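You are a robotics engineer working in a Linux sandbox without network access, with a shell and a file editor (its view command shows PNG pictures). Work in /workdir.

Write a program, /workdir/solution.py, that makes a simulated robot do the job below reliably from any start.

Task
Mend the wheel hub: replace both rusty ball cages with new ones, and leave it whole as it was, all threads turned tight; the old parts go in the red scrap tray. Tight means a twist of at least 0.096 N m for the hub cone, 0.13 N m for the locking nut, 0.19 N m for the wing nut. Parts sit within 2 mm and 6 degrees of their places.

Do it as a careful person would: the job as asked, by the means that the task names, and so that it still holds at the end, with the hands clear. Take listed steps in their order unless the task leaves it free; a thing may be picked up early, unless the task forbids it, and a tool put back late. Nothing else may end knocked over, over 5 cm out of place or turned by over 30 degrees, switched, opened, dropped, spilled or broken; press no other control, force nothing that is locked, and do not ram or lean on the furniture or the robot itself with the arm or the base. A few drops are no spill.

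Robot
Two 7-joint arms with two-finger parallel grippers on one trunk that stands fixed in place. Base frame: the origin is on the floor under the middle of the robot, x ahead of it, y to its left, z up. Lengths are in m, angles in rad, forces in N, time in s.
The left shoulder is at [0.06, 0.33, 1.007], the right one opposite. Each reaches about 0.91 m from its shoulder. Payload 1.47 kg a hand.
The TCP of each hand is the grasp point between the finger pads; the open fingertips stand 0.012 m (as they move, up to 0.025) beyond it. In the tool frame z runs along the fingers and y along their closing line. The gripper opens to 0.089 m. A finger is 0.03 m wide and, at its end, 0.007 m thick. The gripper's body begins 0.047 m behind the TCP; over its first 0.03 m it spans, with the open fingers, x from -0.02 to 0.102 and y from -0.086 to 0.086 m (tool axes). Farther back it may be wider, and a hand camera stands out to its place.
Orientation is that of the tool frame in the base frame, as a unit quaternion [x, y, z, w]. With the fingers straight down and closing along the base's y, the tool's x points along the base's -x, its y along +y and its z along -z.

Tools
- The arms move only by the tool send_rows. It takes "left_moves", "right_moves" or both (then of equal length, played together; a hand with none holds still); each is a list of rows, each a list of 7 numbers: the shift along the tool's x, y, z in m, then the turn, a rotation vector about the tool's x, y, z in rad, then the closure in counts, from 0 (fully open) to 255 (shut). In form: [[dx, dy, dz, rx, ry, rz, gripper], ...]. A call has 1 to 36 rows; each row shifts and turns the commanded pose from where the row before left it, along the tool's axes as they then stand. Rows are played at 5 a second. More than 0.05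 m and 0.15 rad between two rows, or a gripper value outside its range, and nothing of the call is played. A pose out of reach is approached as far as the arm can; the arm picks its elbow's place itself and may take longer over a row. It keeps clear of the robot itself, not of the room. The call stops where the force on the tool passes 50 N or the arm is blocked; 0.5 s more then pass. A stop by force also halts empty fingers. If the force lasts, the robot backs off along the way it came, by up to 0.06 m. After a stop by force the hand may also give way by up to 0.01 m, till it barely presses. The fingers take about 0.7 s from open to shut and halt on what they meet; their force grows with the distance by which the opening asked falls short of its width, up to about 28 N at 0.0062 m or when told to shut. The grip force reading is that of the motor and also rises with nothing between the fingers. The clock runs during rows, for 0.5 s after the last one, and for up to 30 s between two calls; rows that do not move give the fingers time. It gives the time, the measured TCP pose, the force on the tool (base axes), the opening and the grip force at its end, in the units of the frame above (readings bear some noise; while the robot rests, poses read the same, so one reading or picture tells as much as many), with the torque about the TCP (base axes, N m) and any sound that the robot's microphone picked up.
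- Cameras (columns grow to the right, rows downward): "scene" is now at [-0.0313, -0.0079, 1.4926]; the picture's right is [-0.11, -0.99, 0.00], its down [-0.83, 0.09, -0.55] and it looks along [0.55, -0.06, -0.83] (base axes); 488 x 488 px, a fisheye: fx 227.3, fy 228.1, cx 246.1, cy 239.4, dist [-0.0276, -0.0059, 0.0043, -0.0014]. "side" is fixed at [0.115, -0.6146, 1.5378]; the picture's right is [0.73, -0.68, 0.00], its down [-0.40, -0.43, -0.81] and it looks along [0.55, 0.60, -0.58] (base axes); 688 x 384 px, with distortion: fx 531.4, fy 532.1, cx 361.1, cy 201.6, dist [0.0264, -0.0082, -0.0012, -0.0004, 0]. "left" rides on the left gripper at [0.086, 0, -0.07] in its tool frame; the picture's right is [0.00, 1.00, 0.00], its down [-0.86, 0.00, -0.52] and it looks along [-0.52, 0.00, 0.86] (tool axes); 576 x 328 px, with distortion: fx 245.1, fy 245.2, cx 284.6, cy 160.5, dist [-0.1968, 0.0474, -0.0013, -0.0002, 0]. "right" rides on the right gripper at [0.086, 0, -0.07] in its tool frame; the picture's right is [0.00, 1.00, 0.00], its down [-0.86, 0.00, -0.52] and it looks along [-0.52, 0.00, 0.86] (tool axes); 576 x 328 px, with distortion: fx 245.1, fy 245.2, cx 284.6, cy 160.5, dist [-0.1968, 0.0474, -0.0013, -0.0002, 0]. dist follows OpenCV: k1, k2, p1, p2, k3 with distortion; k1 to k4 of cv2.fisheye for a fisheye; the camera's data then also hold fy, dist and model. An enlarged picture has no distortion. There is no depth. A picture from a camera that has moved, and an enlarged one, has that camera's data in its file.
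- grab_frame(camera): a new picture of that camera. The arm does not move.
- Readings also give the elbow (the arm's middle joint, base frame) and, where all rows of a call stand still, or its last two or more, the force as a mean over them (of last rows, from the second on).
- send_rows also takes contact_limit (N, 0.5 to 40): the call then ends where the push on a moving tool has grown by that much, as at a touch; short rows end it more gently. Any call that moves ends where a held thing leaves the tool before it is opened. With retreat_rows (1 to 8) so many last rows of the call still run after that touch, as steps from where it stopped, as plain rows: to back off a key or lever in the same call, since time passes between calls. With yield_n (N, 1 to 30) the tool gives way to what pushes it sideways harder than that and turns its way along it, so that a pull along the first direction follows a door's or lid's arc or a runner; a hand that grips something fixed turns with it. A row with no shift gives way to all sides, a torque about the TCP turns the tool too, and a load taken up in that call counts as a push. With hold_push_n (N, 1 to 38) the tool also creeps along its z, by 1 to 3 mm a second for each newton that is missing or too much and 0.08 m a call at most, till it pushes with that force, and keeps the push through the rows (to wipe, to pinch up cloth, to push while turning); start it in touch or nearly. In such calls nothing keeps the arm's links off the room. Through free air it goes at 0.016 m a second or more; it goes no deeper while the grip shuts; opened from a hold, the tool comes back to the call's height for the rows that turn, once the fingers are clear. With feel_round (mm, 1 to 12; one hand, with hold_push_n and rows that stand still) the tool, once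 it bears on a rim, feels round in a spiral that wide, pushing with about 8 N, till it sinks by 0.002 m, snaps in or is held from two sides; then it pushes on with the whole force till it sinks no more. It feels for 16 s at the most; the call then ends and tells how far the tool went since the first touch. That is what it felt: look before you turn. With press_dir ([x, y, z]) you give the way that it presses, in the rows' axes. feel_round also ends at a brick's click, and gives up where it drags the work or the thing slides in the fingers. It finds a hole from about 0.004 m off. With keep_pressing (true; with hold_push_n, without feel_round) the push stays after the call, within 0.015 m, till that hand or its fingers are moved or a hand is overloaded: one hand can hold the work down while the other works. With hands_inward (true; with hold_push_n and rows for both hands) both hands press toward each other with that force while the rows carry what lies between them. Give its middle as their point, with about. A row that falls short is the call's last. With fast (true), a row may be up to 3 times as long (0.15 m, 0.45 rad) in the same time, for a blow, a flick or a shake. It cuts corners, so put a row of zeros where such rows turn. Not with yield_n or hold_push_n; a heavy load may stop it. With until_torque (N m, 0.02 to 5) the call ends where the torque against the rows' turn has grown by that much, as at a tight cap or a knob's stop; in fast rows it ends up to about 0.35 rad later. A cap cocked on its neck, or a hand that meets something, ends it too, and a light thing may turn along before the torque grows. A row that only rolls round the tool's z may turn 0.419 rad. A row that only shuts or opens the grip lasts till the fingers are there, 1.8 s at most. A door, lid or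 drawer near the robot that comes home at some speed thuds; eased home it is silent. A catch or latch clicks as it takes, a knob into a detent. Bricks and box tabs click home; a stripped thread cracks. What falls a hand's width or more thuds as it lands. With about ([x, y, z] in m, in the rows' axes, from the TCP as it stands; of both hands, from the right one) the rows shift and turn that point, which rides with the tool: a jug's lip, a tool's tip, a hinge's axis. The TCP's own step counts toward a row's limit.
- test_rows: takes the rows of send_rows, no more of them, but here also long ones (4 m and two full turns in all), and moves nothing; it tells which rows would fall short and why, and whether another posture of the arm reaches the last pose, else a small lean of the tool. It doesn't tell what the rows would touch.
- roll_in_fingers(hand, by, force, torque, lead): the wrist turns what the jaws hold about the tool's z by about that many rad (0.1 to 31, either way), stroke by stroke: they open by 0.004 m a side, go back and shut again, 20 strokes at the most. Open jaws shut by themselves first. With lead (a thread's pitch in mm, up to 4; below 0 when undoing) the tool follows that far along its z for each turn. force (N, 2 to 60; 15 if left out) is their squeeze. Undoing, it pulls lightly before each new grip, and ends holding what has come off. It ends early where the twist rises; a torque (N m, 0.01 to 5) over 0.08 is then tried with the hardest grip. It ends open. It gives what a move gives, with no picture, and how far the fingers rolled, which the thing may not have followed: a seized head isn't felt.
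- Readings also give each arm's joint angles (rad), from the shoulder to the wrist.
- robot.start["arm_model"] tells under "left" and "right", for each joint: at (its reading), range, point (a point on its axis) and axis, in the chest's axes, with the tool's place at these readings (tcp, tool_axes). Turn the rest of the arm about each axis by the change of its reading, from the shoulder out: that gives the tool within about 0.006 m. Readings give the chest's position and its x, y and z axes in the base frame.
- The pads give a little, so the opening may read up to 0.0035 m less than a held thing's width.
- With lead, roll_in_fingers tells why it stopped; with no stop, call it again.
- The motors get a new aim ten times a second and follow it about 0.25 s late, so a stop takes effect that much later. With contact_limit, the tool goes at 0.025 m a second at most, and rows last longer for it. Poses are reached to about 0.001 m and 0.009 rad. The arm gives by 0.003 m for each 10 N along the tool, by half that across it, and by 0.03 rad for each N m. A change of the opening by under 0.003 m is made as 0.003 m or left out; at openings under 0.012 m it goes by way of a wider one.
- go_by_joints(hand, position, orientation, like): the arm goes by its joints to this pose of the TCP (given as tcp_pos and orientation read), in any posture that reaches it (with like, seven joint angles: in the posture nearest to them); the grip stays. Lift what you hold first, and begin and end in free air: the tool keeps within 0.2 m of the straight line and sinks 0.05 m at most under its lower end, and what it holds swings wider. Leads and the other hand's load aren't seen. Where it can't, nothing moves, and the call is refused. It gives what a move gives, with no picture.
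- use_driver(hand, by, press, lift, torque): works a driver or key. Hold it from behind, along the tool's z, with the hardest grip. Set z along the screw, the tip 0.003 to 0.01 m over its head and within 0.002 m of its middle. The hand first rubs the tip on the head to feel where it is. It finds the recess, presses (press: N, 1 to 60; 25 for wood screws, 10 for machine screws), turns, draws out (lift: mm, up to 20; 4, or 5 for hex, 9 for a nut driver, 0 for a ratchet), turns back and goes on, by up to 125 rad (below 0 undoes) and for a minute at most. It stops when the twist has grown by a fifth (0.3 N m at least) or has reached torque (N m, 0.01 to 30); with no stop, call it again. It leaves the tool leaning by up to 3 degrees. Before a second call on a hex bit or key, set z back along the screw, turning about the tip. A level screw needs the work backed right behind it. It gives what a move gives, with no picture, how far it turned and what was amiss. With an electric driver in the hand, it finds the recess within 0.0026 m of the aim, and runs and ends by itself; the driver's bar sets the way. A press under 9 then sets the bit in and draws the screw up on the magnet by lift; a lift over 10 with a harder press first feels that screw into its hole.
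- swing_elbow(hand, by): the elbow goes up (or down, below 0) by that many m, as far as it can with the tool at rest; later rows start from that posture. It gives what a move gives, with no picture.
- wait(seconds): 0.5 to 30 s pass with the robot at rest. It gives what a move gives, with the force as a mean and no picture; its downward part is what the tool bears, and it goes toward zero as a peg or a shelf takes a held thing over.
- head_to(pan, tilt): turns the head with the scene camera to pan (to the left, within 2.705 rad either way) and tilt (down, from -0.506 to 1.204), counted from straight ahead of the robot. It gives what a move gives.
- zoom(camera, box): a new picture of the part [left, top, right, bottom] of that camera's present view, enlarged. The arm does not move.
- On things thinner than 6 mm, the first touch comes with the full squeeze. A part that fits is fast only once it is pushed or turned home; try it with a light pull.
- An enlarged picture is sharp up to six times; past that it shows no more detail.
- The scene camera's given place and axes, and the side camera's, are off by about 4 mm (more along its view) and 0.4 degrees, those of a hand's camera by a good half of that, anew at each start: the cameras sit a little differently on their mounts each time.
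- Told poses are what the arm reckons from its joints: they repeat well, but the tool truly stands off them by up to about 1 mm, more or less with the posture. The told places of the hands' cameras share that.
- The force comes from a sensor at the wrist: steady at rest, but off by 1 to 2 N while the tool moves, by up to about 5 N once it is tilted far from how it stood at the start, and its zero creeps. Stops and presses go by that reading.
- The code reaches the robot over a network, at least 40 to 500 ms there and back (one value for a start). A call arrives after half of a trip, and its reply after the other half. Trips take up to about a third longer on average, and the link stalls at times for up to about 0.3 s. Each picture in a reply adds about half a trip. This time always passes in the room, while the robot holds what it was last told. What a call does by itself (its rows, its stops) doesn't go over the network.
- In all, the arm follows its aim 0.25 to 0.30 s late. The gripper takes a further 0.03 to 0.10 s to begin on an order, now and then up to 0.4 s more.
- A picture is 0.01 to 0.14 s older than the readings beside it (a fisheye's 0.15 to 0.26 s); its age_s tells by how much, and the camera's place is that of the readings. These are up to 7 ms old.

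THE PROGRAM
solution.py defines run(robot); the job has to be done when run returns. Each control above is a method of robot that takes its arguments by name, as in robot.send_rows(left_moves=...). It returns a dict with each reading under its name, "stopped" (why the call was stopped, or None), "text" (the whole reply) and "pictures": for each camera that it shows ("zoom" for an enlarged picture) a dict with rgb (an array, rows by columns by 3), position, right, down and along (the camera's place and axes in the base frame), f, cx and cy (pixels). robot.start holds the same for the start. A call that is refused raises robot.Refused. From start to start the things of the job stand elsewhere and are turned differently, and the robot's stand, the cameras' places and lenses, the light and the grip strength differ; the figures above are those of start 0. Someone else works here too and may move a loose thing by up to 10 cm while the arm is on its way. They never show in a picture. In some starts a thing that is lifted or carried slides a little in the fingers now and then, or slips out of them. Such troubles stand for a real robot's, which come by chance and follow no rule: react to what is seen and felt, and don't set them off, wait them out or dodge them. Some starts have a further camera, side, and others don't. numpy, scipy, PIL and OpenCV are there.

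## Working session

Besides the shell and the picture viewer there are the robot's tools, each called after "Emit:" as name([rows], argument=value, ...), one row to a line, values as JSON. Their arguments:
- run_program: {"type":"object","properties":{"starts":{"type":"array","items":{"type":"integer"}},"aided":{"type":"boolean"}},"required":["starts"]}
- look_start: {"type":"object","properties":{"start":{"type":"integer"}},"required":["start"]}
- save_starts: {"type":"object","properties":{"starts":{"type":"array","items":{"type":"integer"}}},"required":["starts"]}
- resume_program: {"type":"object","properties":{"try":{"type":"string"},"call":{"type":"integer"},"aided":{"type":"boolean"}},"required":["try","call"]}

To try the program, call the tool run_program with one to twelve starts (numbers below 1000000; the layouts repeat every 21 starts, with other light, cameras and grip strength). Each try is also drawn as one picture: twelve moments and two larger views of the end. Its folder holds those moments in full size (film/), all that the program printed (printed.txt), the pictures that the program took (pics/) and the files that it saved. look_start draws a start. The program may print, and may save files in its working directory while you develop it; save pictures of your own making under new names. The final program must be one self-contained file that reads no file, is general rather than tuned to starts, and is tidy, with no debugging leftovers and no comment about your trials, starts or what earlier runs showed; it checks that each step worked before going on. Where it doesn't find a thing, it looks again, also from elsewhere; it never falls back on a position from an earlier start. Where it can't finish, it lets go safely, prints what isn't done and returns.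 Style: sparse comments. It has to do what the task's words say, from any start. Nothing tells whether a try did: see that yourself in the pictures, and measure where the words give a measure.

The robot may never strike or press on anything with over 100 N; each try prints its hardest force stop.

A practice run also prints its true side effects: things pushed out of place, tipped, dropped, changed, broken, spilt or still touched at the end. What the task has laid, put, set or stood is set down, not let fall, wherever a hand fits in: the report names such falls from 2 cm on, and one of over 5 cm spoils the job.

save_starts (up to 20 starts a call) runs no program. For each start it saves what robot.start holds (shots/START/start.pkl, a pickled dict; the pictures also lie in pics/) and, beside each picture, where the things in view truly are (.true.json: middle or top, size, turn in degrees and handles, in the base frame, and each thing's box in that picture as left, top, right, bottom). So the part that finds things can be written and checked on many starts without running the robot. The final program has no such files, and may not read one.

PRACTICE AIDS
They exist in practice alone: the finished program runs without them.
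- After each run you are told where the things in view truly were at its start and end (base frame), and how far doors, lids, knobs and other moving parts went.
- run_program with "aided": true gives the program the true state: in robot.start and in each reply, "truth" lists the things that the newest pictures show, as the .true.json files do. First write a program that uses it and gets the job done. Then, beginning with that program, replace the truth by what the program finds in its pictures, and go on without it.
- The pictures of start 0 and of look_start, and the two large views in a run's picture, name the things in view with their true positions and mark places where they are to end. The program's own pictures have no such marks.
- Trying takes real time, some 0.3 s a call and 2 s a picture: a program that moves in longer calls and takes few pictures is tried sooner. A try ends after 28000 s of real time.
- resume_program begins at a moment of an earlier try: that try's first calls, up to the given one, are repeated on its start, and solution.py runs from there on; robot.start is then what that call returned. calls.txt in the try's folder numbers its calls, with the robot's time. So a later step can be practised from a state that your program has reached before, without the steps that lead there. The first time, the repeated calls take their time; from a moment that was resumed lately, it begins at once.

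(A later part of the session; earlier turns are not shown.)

View /tmp/v/m.png

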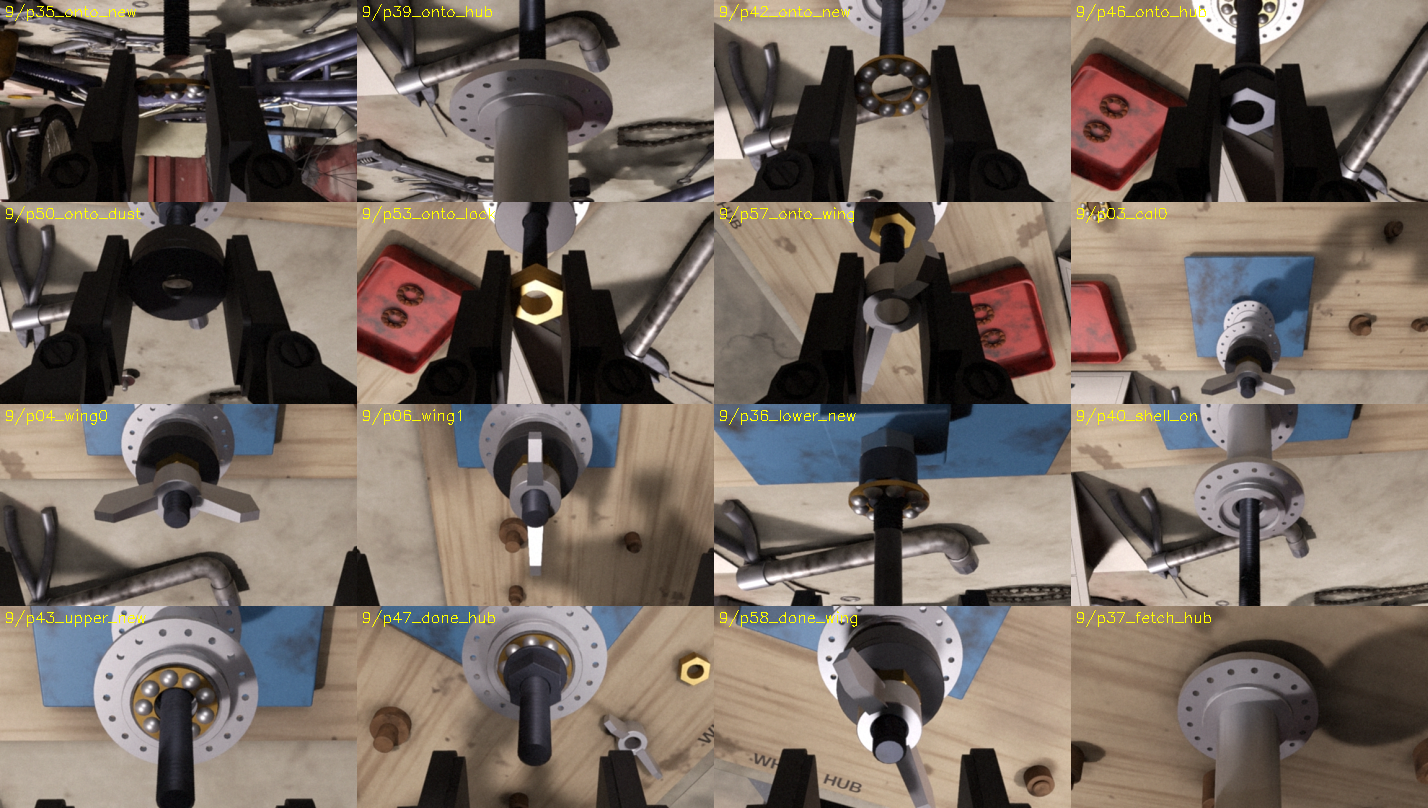

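```bash
cd /workdir && ls dev runs && cat dev/sk.py
```

```text
dev:
e1.py
e2.py
e3.py
e4.py
e5.py
lib0.py
lib1.py
mont.py
pk.py
rect.py
sk.py

runs:
002_start0
003_start0
004_start0
005_start0
006_start0
007_start1
007_start10
007_start5
008_start0
008_start1
008_start10
009_start0
010_start0
011_start0
012_start0
013_start0
014_start0
015_start0
016_start0
017_start0
018_start0
019_start0
020_start1
020_start10
020_start2
020_start3
020_start4
020_start5
020_start6
020_start7
020_start8
020_start9
import numpy as np, cv2, time
from scipy.spatial.transform import Rotation as Rot

UP = np.array([0.0, 0.0, 1.0])
SHOULDER = np.array([0.06, 0.33])
CAM_P = np.array([0.086, 0.0, -0.07])
CAM_R = np.array([[0, 1, 0], [-0.8557, 0, -0.5175], [-0.5175, 0, 0.8557]])
AXLE_TOP = 0.178
LEAN = np.radians(40)
PITCH = 0.001

def facing(yaw, lean=0.0):
    return Rot.from_euler('z', yaw) * Rot.from_quat([0, 1, 0, 0]) * Rot.from_euler('y', -lean)
def counts(w): return int(np.clip(round(255 * (1 - w / 0.0895)), 0, 255))
def tip(w): return np.sqrt(0.055 ** 2 - ((w - 0.018) / 2) ** 2) - 0.03
def at(xy, z): return np.array([xy[0], xy[1], z])
def bearing(xy): return np.arctan2(xy[1] - SHOULDER[1], xy[0] - SHOULDER[0])

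class Lost(Exception): pass
class Arm:
    def __init__(s, robot, hand):
        s.robot, s.hand, s.last, s.grip = robot, hand, robot.start, 0
        s.sync()
    def read(s, k): return np.array(s.last[s.hand + '_' + k])
    @property
    def pos(s): return s.read('tcp_pos')
    @property
    def rot(s): return Rot.from_quat(s.read('orientation'))
    @property
    def width(s): return float(s.read('gripper_width'))
    def sync(s): s.p, s.R = s.pos, s.rot
    seen = {}; held = None; rel = None
    def watch(s):
        r = s.last; T = [t for t in r.get('truth', []) if 'centre' in t]
        for t in T:
            c = np.array(t['centre'])
            if t['name'] in ('red scrap tray', 'axle jig', 'hub shell', 'wing nut', 'locking nut', 'dust shield', 'hub cone') and t['name'] != s.held:
                o = s.seen.get(t['name'])
                if o is not None and np.linalg.norm((c - o)[:2]) > 0.006: print('%4.0f ** MOVED' % r['time'], t['name'], o, '->', c, t['yaw'], t['tilt'], 'tcp', s.pos.round(3))
                s.seen[t['name']] = c
        if s.held:
            s.seen.pop(s.held, None)
            c = [t for t in T if t['name'] == s.held]
            if c:
                t = min(c, key=lambda t: np.linalg.norm(np.array(t['centre']) - s.pos))
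                rel = s.rot.inv().apply(np.array(t['centre']) - s.pos)
                if s.rel is None: s.rel = rel if np.linalg.norm(rel) < 0.05 else None
                elif np.linalg.norm(rel - s.rel) > 0.0019 and (len(c) > 1 or 'cage' not in s.held or np.linalg.norm(rel) < 0.05):
                    print('%4.0f ** SLIDE' % r['time'], s.held, ((rel - s.rel) * 1000).round(1), 'tilt', t['tilt'], 'w %.1f' % (s.width * 1000), 'tcp', s.pos.round(3)); s.rel = rel
            if s.width < 0.012 or 'left the tool' in (r['stopped'] or ''):
                print('%4.0f ** LOST' % r['time'], s.held, s.pos.round(3), s.width, r['stopped'], [l for l in r['text'].split('\n') if not l.startswith(('left', 'right', 'chest', 'head', 'time', 'truth', 'stopped'))]); raise Lost
    def take(s, name): s.held, s.rel = name, None
    def play(s, path, **opt):
        for i in range(0, len(path), 36):
            rows, p, R = [], s.p, s.R
            for q, Q, g in path[i:i + 36]:
                d = np.round(R.inv().apply(q - p), 4); t = np.round((R.inv() * Q).as_rotvec(), 4)
                if abs(t[2]) > 0.145: t[:2] = 0
                rows.append([*map(float, d), *map(float, t), int(g)])
                p, R = p + R.apply(d), R * Rot.from_rotvec(t)
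            s.last = s.robot.send_rows(**{s.hand + '_moves': rows}, **opt)
            s.grip = rows[-1][6]; s.p, s.R = p, R
            if s.hand == 'left': s.watch()
            if s.last['stopped'] or 'hold_push_n' in opt:
                s.sync()
                return s.last['stopped']
    def line(s, p, R=None, step=0.045, grip=None, start=None, rstep=0.14):
        p0, R0 = start or (s.p, s.R)
        t = np.zeros(3) if R is None else (R0.inv() * R).as_rotvec()
        n = int(max(1, np.ceil(np.linalg.norm(p - p0) / step - 1e-6), np.ceil(np.linalg.norm(t) / rstep)))
        return [(p0 + (p - p0) * k / n, R0 * Rot.from_rotvec(t * k / n), s.grip if grip is None else grip) for k in range(1, n + 1)]
    def go(s, p, R=None, step=0.045, grip=None, **opt): return s.play(s.line(p, R, step, grip), **opt)
    def via(s, pts, R=None, grip=None, **opt):
        path = []
        for i, p in enumerate(pts):
            path += s.line(p, R if i >= len(pts) - 2 else None, grip=grip, start=path[-1][:2] if path else None)
        return s.play(path, **opt)
    def spin(s, a, p=None, grip=None, step=0.41):
        n = int(np.ceil(abs(a) / step - 1e-6)); p = s.p if p is None else p
        return [(s.p + (p - s.p) * k / n, s.R * Rot.from_rotvec([0, 0, -a * k / n]), s.grip if grip is None else grip) for k in range(1, n + 1)]
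    def jaws(s, g):
        if g < 255: s.held = None
        return s.play([(s.p, s.R, g)])
    def hold(s, g): return [(s.p, s.R, g)]
    def settle(s, p, R=None, tol=0.0004, tries=4):
        for k in range(tries):
            e = p - s.pos
            if np.linalg.norm(e[:2]) < tol and abs(e[2]) < 2 * tol: break
            if np.linalg.norm(e) > 0.004: print('SETTLE FAR', e); raise Lost
            s.play([(s.p + e + 0.002 * UP, R or s.R, s.grip), (s.p + e, R or s.R, s.grip), (s.p + e, R or s.R, s.grip)])
        return k

class Job:
    def __init__(s, robot):
        s.robot = robot; s.arm = Arm(robot, 'left'); s.t0 = time.time(); s.known = {}; s.parked = {}; s.npic = 0
    def log(s, tag, *names):
        a = s.arm; r = a.last
        tr = ['%s %s y%d t%d' % (t['name'][:6], ((np.array(t['centre']) - at(s.hub0, s.B)) * 1000).round().astype(int), t['yaw'], t['tilt']) for t in r.get('truth', []) if t['name'] in names and 'centre' in t]
        print('%4.0f %-14s' % (r['time'], tag), ((a.pos - at(s.hub0, s.B)) * 1000).round(1), 'w%.1f' % (a.width * 1000), 'F', r['left_ft_force'], 'Tz', r['left_wrist_torque'][2], (r['stopped'] or '')[-25:], '|', '; '.join(tr), *[l for l in r['text'].split('\n') if 'sound' in l or 'hear' in l or 'crack' in l or 'thud' in l or 'click' in l], flush=True)
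    def look(s, P, half, tag):
        a = s.arm; c = CAM_R @ (a.rot.inv().apply(P - a.pos) - CAM_P)
        x, y = c[:2] / c[2]; r2 = x * x + y * y; k = 1 - 0.1968 * r2 + 0.0474 * r2 * r2
        u, v, h = 284.6 + 245 * x * k, 160.5 + 245 * y * k, min(160, max(27, half / c[2] * 245)); w = h * 576 / 328
        u, v = np.clip(u, w, 576 - w), np.clip(v, h, 328 - h)
        r = s.robot.zoom(camera='left', box=[int(u - w), int(v - h), int(u + w), int(v + h)])
        s.keep(r, 'zoom', tag)
    def keep(s, r, cam, tag):
        import pickle
        pic = dict(r['pictures'][cam], tcp=s.arm.pos, quat=s.arm.rot.as_quat(), truth=r.get('truth'), width=s.arm.width)
        pickle.dump(pic, open('p%02d_%s.pkl' % (s.npic, tag), 'wb')); s.npic += 1
        if 'truth' in r: s.arm.last['truth'] = r['truth']
    def frame(s, tag): s.keep(s.robot.grab_frame(camera='left'), 'left', tag)
    def true(s, name, near=None):
        c = [np.array(t['centre']) for t in s.arm.last['truth'] if t['name'] == name and 'centre' in t]
        if not c: return None
        return c[0] if near is None else min(c, key=lambda p: np.linalg.norm(p[:2] - near[:2]))
    def travel(s, p, R, grip=None, height=None):
        a = s.arm; h = max(s.B + 0.225 if height is None else height, p[2])
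        pts = ([at(a.p, h)] if a.p[2] < h - 0.002 else []) + [at(p, h), p]
        st = a.via(pts, R, grip)
        if st: s.log('TRAVEL STOP')
        return st
    def lower(s, z, limit=3, over=0.003, step=0.005):
        a = s.arm; path = a.line(at(a.p, z + 0.004), step=step) if a.p[2] > z + 0.005 else []
        path += a.line(at(a.p, z - over), step=0.001, start=path[-1][:2] if path else None)
        return a.play(path, contact_limit=limit)
    def lift(s, z):
        a = s.arm
        for k in range(3):
            if not a.go(at(a.p, z), step=0.005, contact_limit=10): return
            s.log('LIFT STOP')
        raise Lost
    def unscrew(s, name, z, yaw, width, gap, stroke):
        a = s.arm; lo = bearing(s.hub) + np.pi - stroke / 2
        s.travel(at(s.hub, s.B + 0.22), facing(yaw), counts(width + 0.014))
        s.look(at(s.hub, z), 0.03, name[:4])
        z += tip(width); a.go(at(s.hub, z)); a.settle(at(s.hub, z))
        turned = 0
        for k in range(20):
            a.jaws(255); p0 = a.pos; z0 = p0[2]
            if k == 0:
                s.log('grip ' + name[:4], name)
                a.play(a.spin(0.15, step=0.05)); s.log(' break', name); first = 0.15
            else: first = 0
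            ang = lo + stroke - yaw
            dz = PITCH * ang / 2 / np.pi
            path = a.spin(ang - first, at(a.p, z0 + dz))
            pull = turned > 4.2 * 2 * np.pi
            if pull: path += [(path[-1][0] + 0.0025 * UP, path[-1][1], 255)] * 2
            a.play(path); turned += ang; z += dz
            if stroke == np.pi and k > 0 and k < 6:
                s.ends.append((p0[:2] + a.pos[:2]) / 2); s.hub = np.mean(s.ends, 0)
            if pull and a.pos[2] - z0 - dz > 0.0013 and a.read('ft_force')[2] > -2:
                s.log(' off %.2f' % (turned / 2 / np.pi), name); break
            g = counts(gap); yaw = lo
            a.play(a.hold(g) + a.spin(-stroke, at(s.hub, z), g))
        a.take(name); s.lift(s.B + 0.215)
        a.play(a.spin(-stroke + 0.01))
        return lo
    def park(s, name, xy, yaw, width, below, lean=0):
        a = s.arm
        s.look(a.pos + a.rot.apply([0, 0, 0.024]), 0.03, 'held_' + name[:4]); s.log('held', name)
        z = s.B + below
        s.travel(at(xy, z + 0.012), facing(yaw, lean), height=a.p[2]); s.log('over', name)
        s.lower(z); s.log('set %.1f' % ((a.pos[2] - z) * 1000), name)
        s.known[name] = (a.pos, yaw)
        a.jaws(counts(width + 0.012))
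        a.go(a.p + (0.045 if not lean else 0.03) * UP)
        s.look(at(xy, s.B + 0.005), 0.03, 'parked_' + name[:4]); s.log('parked', name); s.parked[name] = s.true(name)
    def to_tray(s, lean):
        a = s.arm; name = 'rusty ball cage'
        s.look(a.pos + a.rot.apply([0, 0, 0.024]), 0.03, 'held_rusty'); s.log('held', name)
        T = s.tray + [0, 0.02 * (1 if lean else -1), 0]
        R = facing(bearing(T) + 0.3, np.radians(22))
        s.travel(at(T, s.B + 0.09) - R.apply([0, 0, 0.024]), R, height=a.p[2])
        s.frame('tray'); t = s.true('red scrap tray'); s.log('tray', 'red scrap tray', name)
        if t is not None: T = T + t - s.tray; s.tray = t
        p = at(T, s.B + 0.004 + 0.008) - R.apply([0, 0, 0.024])
        a.go(p + 0.02 * UP); s.lower(p[2], over=0); s.log('in tray', name)
        a.jaws(counts(0.036)); a.go(a.p + 0.07 * UP); s.frame('tray_after'); s.log('left', name)
    def onto_axle(s, name, R, off, bottom, seat, limit=4, entry=0):
        """off: TCP relative to the part's axis; bottom: TCP height over the part's underside"""
        a = s.arm; z = s.B + AXLE_TOP + bottom - entry; p = at(s.hub + off[:2], z + 0.003)
        s.travel(p + 0.004 * UP, R, height=z + 0.012 + entry)
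        s.look(at(s.hub, s.B + AXLE_TOP + 0.01), 0.03, 'onto_' + name[:4])
        a.go(p); n = a.settle(p); s.log('above %d' % n, name)
        if a.go(at(a.p, z - 0.005), step=0.001, contact_limit=3):
            s.log('BLOCKED %.1f' % ((a.pos[2] - z) * 1000), name)
            a.play(a.hold(255) * 5, hold_push_n=8, feel_round=3, press_dir=[float(v) for v in a.R.inv().apply(-UP)]); s.log('felt', name)
            print('    ', [l for l in a.last['text'].split('\n') if not l.startswith(('left_', 'right_', 'chest', 'head', 'time'))])
        z = s.B + seat + bottom
        s.lower(z, limit); s.log('seated %.1f' % ((a.pos[2] - z) * 1000), name)
        return a.pos[2] - z
    def screw(s, name, width, gap, stroke, seat_z, goal):
        a = s.arm; a.held = None; room = stroke; T = []; slow = 0; turned = 0; g = counts(gap)
        sym = np.pi / 3 if stroke > 4 else np.pi
        yawof = lambda: np.arctan2(*a.rot.apply([-1, 0, 0])[1::-1])
        for k in range(80):
            if room < (0.25 if stroke > 4 else -0.5 if slow else 0.25):
                back = sym * np.floor((stroke + 0.3 - room) / sym)
                a.play(a.hold(g) + a.spin(back, at(s.hub, a.pos[2]), g)); a.jaws(255); room += back
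            y0 = yawof()
            if slow:
                a.play(a.spin(-(0.1 if not T or T[-1] < 0.15 else 0.05), step=0.05)); T.append(float(a.read('wrist_torque')[2]))
                slow = 4 if T[-1] > 0.09 else slow - 1
            else:
                push = 0.0012 if turned < 9 else 0.0; z = a.pos[2]
                if push: a.play([(at(a.p, z - push), a.R, 255)])
                if a.play(a.spin(-room, at(a.p, z - PITCH * room / 2 / np.pi - push), step=0.27), until_torque=0.12):
                    slow = 4; s.log(' twist %.2f' % (turned / 2 / np.pi), name)
            d = (y0 - yawof() + 0.3) % (2 * np.pi) - 0.3; room -= d; turned += d
            if T and T[-1] > goal or turned > 60: break
        print('     torques', T); s.log(' tight %.2f' % (turned / 2 / np.pi), name)
        a.jaws(counts(width + 0.014)); a.go(at(s.hub, s.B + 0.22)); s.look(at(s.hub, s.B + 0.15), 0.03, 'done_' + name[:4]); s.log(' done', name)
    def fetch(s, name, width, lean=0):
        a = s.arm; p, yaw = s.known[name]
        s.travel(p + 0.045 * UP, facing(yaw, lean), counts(width + 0.014))
        s.look(at(p, s.B + 0.005), 0.03, 'fetch_' + name[:4]); s.log('fetch', name)
        s.frame('fetchf_' + name[:4]); t = s.true(name)
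        if t is not None and np.linalg.norm((t - s.parked[name])[:2]) > 0.002: p = p + at(t - s.parked[name], 0); a.go(p + 0.045 * UP)
        a.go(p); a.settle(p); a.jaws(255); s.log('grip', name); a.take(name)
        e = a.pos - p
        a.go(a.p + 0.02 * UP, step=0.01)
        return a.pos * 0 + e, p[2] - s.B + e[2]
    def run(s):
        a = s.arm; robot = s.robot
        right = Arm(robot, 'right'); right.go(np.array([0.33, -0.42, 1.1]))
        a.last = right.last
        s.frame('start')
        s.hub0 = s.true('hub shell')[:2]; s.hub = s.hub0.copy(); s.B = B = 0.759; s.ends = []
        H = lambda dx, dy: s.hub0 + [dx, dy]
        a.go(at(H(-0.12, -0.1), B + 0.28), facing(0)); s.frame('over1'); s.tray = s.true('red scrap tray')
        cages = sorted([np.array(t['centre']) for t in a.last['truth'] if t['name'] == 'new ball cage'], key=lambda p: -p[1])
        a.go(at(H(-0.12, 0.2), B + 0.28), facing(0.3)); s.frame('over2')
        a.go(at(s.hub, B + 0.22), facing(0))
        for k in range(4):
            if k: a.play(a.spin(np.pi / 2))
            s.look(at(s.hub, B + 0.02), 0.1, 'cal%d' % k); s.look(at(s.hub, B + 0.165), 0.035, 'wing%d' % k)
        a.play(a.spin(-np.pi))
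        a.go(at(s.hub, B + AXLE_TOP + tip(0) + 0.006), grip=255); s.lower(B + AXLE_TOP + tip(0), 2); s.log('axle top')
        s.B = B = a.pos[2] - tip(0) - AXLE_TOP; print('B', B)
        a.go(at(s.hub, B + 0.22))
        spots = {'wing nut': H(-0.115, 0.06), 'locking nut': H(-0.115, 0.0), 'dust shield': H(-0.115, -0.06), 'hub cone': H(-0.035, 0.2), 'hub shell': H(-0.035, 0.28)}
        y = s.unscrew('wing nut', B + 0.1555, np.pi / 2, 0.019, 0.075, np.pi); print('hub', (s.hub - s.hub0) * 1000, np.std(s.ends, 0) * 1000)
        s.park('wing nut', spots['wing nut'], 0.1, 0.019, tip(0.019) + 0.0015)
        y = s.unscrew('locking nut', B + 0.147, 0, 0.017, 0.027, np.radians(300))
        s.park('locking nut', spots['locking nut'], 0.1, 0.017, tip(0.017) + 0.001)
        z = B + 0.1345 + tip(0.034)
        s.travel(at(s.hub, z), facing(0.1), counts(0.047)); a.settle(at(s.hub, z)); a.jaws(255); s.log('grip shield', 'dust shield'); a.take('dust shield')
        s.lift(B + 0.215)
        s.park('dust shield', spots['dust shield'], 0.1, 0.034, tip(0.034) + 0.0015)
        y = s.unscrew('hub cone', B + 0.1345, 0, 0.017, 0.027, np.radians(300))
        s.park('hub cone', spots['hub cone'], 0.4, 0.017, tip(0.017) + 0.0065)
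        s.spots = spots; s.cages = cages; s.second()
    def second(s):
        a = s.arm; B = s.B; spots = s.spots; cages = s.cages; H = lambda dx, dy: s.hub0 + [dx, dy]
        s.travel(at(s.hub, B + 0.22), facing(0.1), counts(0.030))
        y0 = bearing(s.hub); a.play(a.spin(np.pi + y0 - 0.1))
        C = [-0.015, 0, 0.0249]; R = facing(y0 + np.pi, -np.radians(70))
        p = at(s.hub + 0.003 * np.array([np.cos(y0), np.sin(y0)]), B + 0.1275) - R.apply(C)
        a.go(p + 0.065 * UP, R); s.look(at(s.hub, B + 0.127), 0.03, 'upper')
        a.go(p + 0.005 * UP); a.settle(p + 0.005 * UP)
        s.lower(p[2], 2); s.log('rim %.1f' % ((a.pos[2] - p[2]) * 1000))
        a.jaws(255); s.log('grip upper', 'rusty ball cage'); a.take('rusty ball cage')
        s.lift(p[2] + 0.07); s.look(a.pos + a.rot.apply(C), 0.03, 'held_rusty')
        T = s.tray + [0, -0.02, 0]; R = facing(bearing(T) + np.pi, -np.radians(50))
        s.travel(at(T, B + 0.12) - R.apply(C), R, height=a.p[2]); s.frame('tray'); s.log('tray', 'red scrap tray', 'rusty ball cage')
        t = s.true('red scrap tray')
        if t is not None: T = T + t - s.tray; s.tray = t
        p = at(T, B + 0.004 + 0.0095) - R.apply(C)
        a.go(p + 0.02 * UP); s.lower(p[2], over=0); s.log('in tray', 'rusty ball cage')
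        a.jaws(counts(0.036)); a.go(a.p + 0.1 * UP); s.frame('tray_after'); s.log('left', 'rusty ball cage')
        a.go(at(a.p, B + 0.22)); a.go(at(s.hub, B + 0.23), facing(y0 + np.pi)); a.play(a.spin(-np.pi + 0.3))
        s.third()
    def third(s, skip=False):
        a = s.arm; B = s.B; spots = s.spots; cages = s.cages; H = lambda dx, dy: s.hub0 + [dx, dy]
        R = facing(bearing(s.hub) + 0.3, LEAN)
        off = -R.apply([0, 0, tip(0.052) - 0.012])
        p = at(s.hub, B + 0.1195) + off
        s.travel(at(p, B + 0.22), R, counts(0.066)); s.look(at(s.hub, B + 0.127), 0.04, 'shell')
        a.go(p); a.settle(p); a.jaws(255); s.log('grip shell', 'hub shell'); a.take('hub shell')
        s.lift(p[2] + 0.135)
        s.park('hub shell', spots['hub shell'], 0.3, 0.052, p[2] - B - 0.055, LEAN)
        offc = -R.apply([0.004, 0, tip(0.026) - 0.006])
        p = at(s.hub, B + 0.055) + offc
        s.travel(at(p, B + 0.22), R, counts(0.04)); a.go(p + 0.04 * UP); s.look(at(s.hub, B + 0.055), 0.03, 'lower')
        a.go(p, step=0.005, contact_limit=4); s.log('down'); a.settle(p); a.jaws(255); s.log('grip lower', 'rusty ball cage'); a.take('rusty ball cage')
        s.lift(p[2] + 0.135); s.to_tray(1)
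        s.travel(at(s.hub, B + 0.22) + offc, R, 0); s.look(at(s.hub, B + 0.055), 0.03, 'bare')
        # new lower cage
        name = 'new ball cage'; c = cages[1]; R2 = facing(bearing(c) + 0.4, LEAN); off2 = -R2.apply([0.004, 0, tip(0.026) - 0.006])
        s.travel(c + off2 + 0.045 * UP, R2, counts(0.04)); s.look(c, 0.03, 'new0'); s.log('new', name)
        c = s.true(name, c); p = c + off2 + (B - 0.759) * UP
        a.go(p, step=0.005, contact_limit=4); s.log('down'); a.settle(p); a.jaws(255); s.log('grip new', name); a.take(name)
        a.go(a.p + 0.02 * UP, step=0.01)
        s.onto_axle(name, R, offc, offc[2] + 0.003, 0.052)
        a.jaws(counts(0.04)); a.go(a.p + 0.04 * UP); s.look(at(s.hub, B + 0.055), 0.03, 'lower_new'); s.log('lower new', name)
        e, bottom = s.fetch('hub shell', 0.052, LEAN)
        s.onto_axle('hub shell', R, off, bottom, 0.055)
        a.jaws(counts(0.066)); a.go(at(a.p, B + 0.22)); s.look(at(s.hub, B + 0.127), 0.04, 'shell_on'); s.log('shell on', 'hub shell', name)
        c = cages[0]; s.travel(c + 0.07 * UP, facing(0), counts(0.04)); s.look(c, 0.03, 'new1'); s.log('new', name)
        c = s.true(name, c); p = at(c, B + 0.011 + tip(0.026))
        a.go(p, step=0.015); a.settle(p); a.jaws(255); s.log('grip new', name); a.take(name); bottom = a.pos[2] - B - 0.012
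        a.go(a.p + 0.02 * UP, step=0.01)
        s.onto_axle(name, facing(0), np.zeros(3), bottom, 0.128)
        a.jaws(counts(0.04)); a.go(at(a.p, B + 0.22)); s.look(at(s.hub, B + 0.127), 0.03, 'upper_new'); s.log('upper new', name)
        for name, w, gap, stroke, seat, goal in [('hub cone', 0.017, 0.027, np.radians(300), 0.128, 0.2), ('dust shield', 0.034, 0, 0, 0.133, 0), ('locking nut', 0.017, 0.027, np.radians(300), 0.146, 0.29), ('wing nut', 0.019, 0.075, np.pi, 0.154, 0.38)]:
            e, bottom = s.fetch(name, w)
            if stroke:
                hi = bearing(s.hub) + np.pi + stroke / 2
                s.travel(at(s.hub, B + 0.225), facing(0.3)); a.play(a.spin(hi - 0.3))
                s.onto_axle(name, facing(hi), np.zeros(3), bottom, seat + 0.006)
                s.screw(name, w, gap, stroke, B + seat + bottom, goal)
                q = a.read('joint angles')[6]
                if q > -1.5: a.play(a.spin(-(q + 1.8)))
            else:
                s.onto_axle(name, facing(0.1), np.zeros(3), bottom, seat, entry=0.011)
                a.jaws(counts(w + 0.012)); a.go(at(s.hub, B + 0.22))
        a.go(at(H(-0.2, 0), B + 0.25), facing(0, 0.4)); s.frame('end'); print('real', time.time() - s.t0)

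def run(robot):
    np.set_printoptions(suppress=True)
    s = Job(robot)
    try: s.run()
    except Lost:
        a = s.arm; n = a.held; a.held = None; s.frame('lost0'); s.log('lost', n)
        a.last = robot.wait(seconds=2); s.keep(robot.grab_frame(camera='scene'), 'scene', 'lost_scene'); s.log('lost', n)
        a.go(at(a.p, s.B + 0.25), grip=0); s.frame('lost1'); s.log('lost', n)
    open('log.txt', 'w').write(''.join(LOG))
    for l in LOG:
        if any(k in l for k in ('**', 'BLOCK', 'STOP', 'FAR', 'lost', 'tight', 'upper new')): _print(l[:170], end='' if len(l) <= 170 else '\n')
_print = print; LOG = []
def print(*a, **k): LOG.append(' '.join(map(str, a)) + '\n')
```

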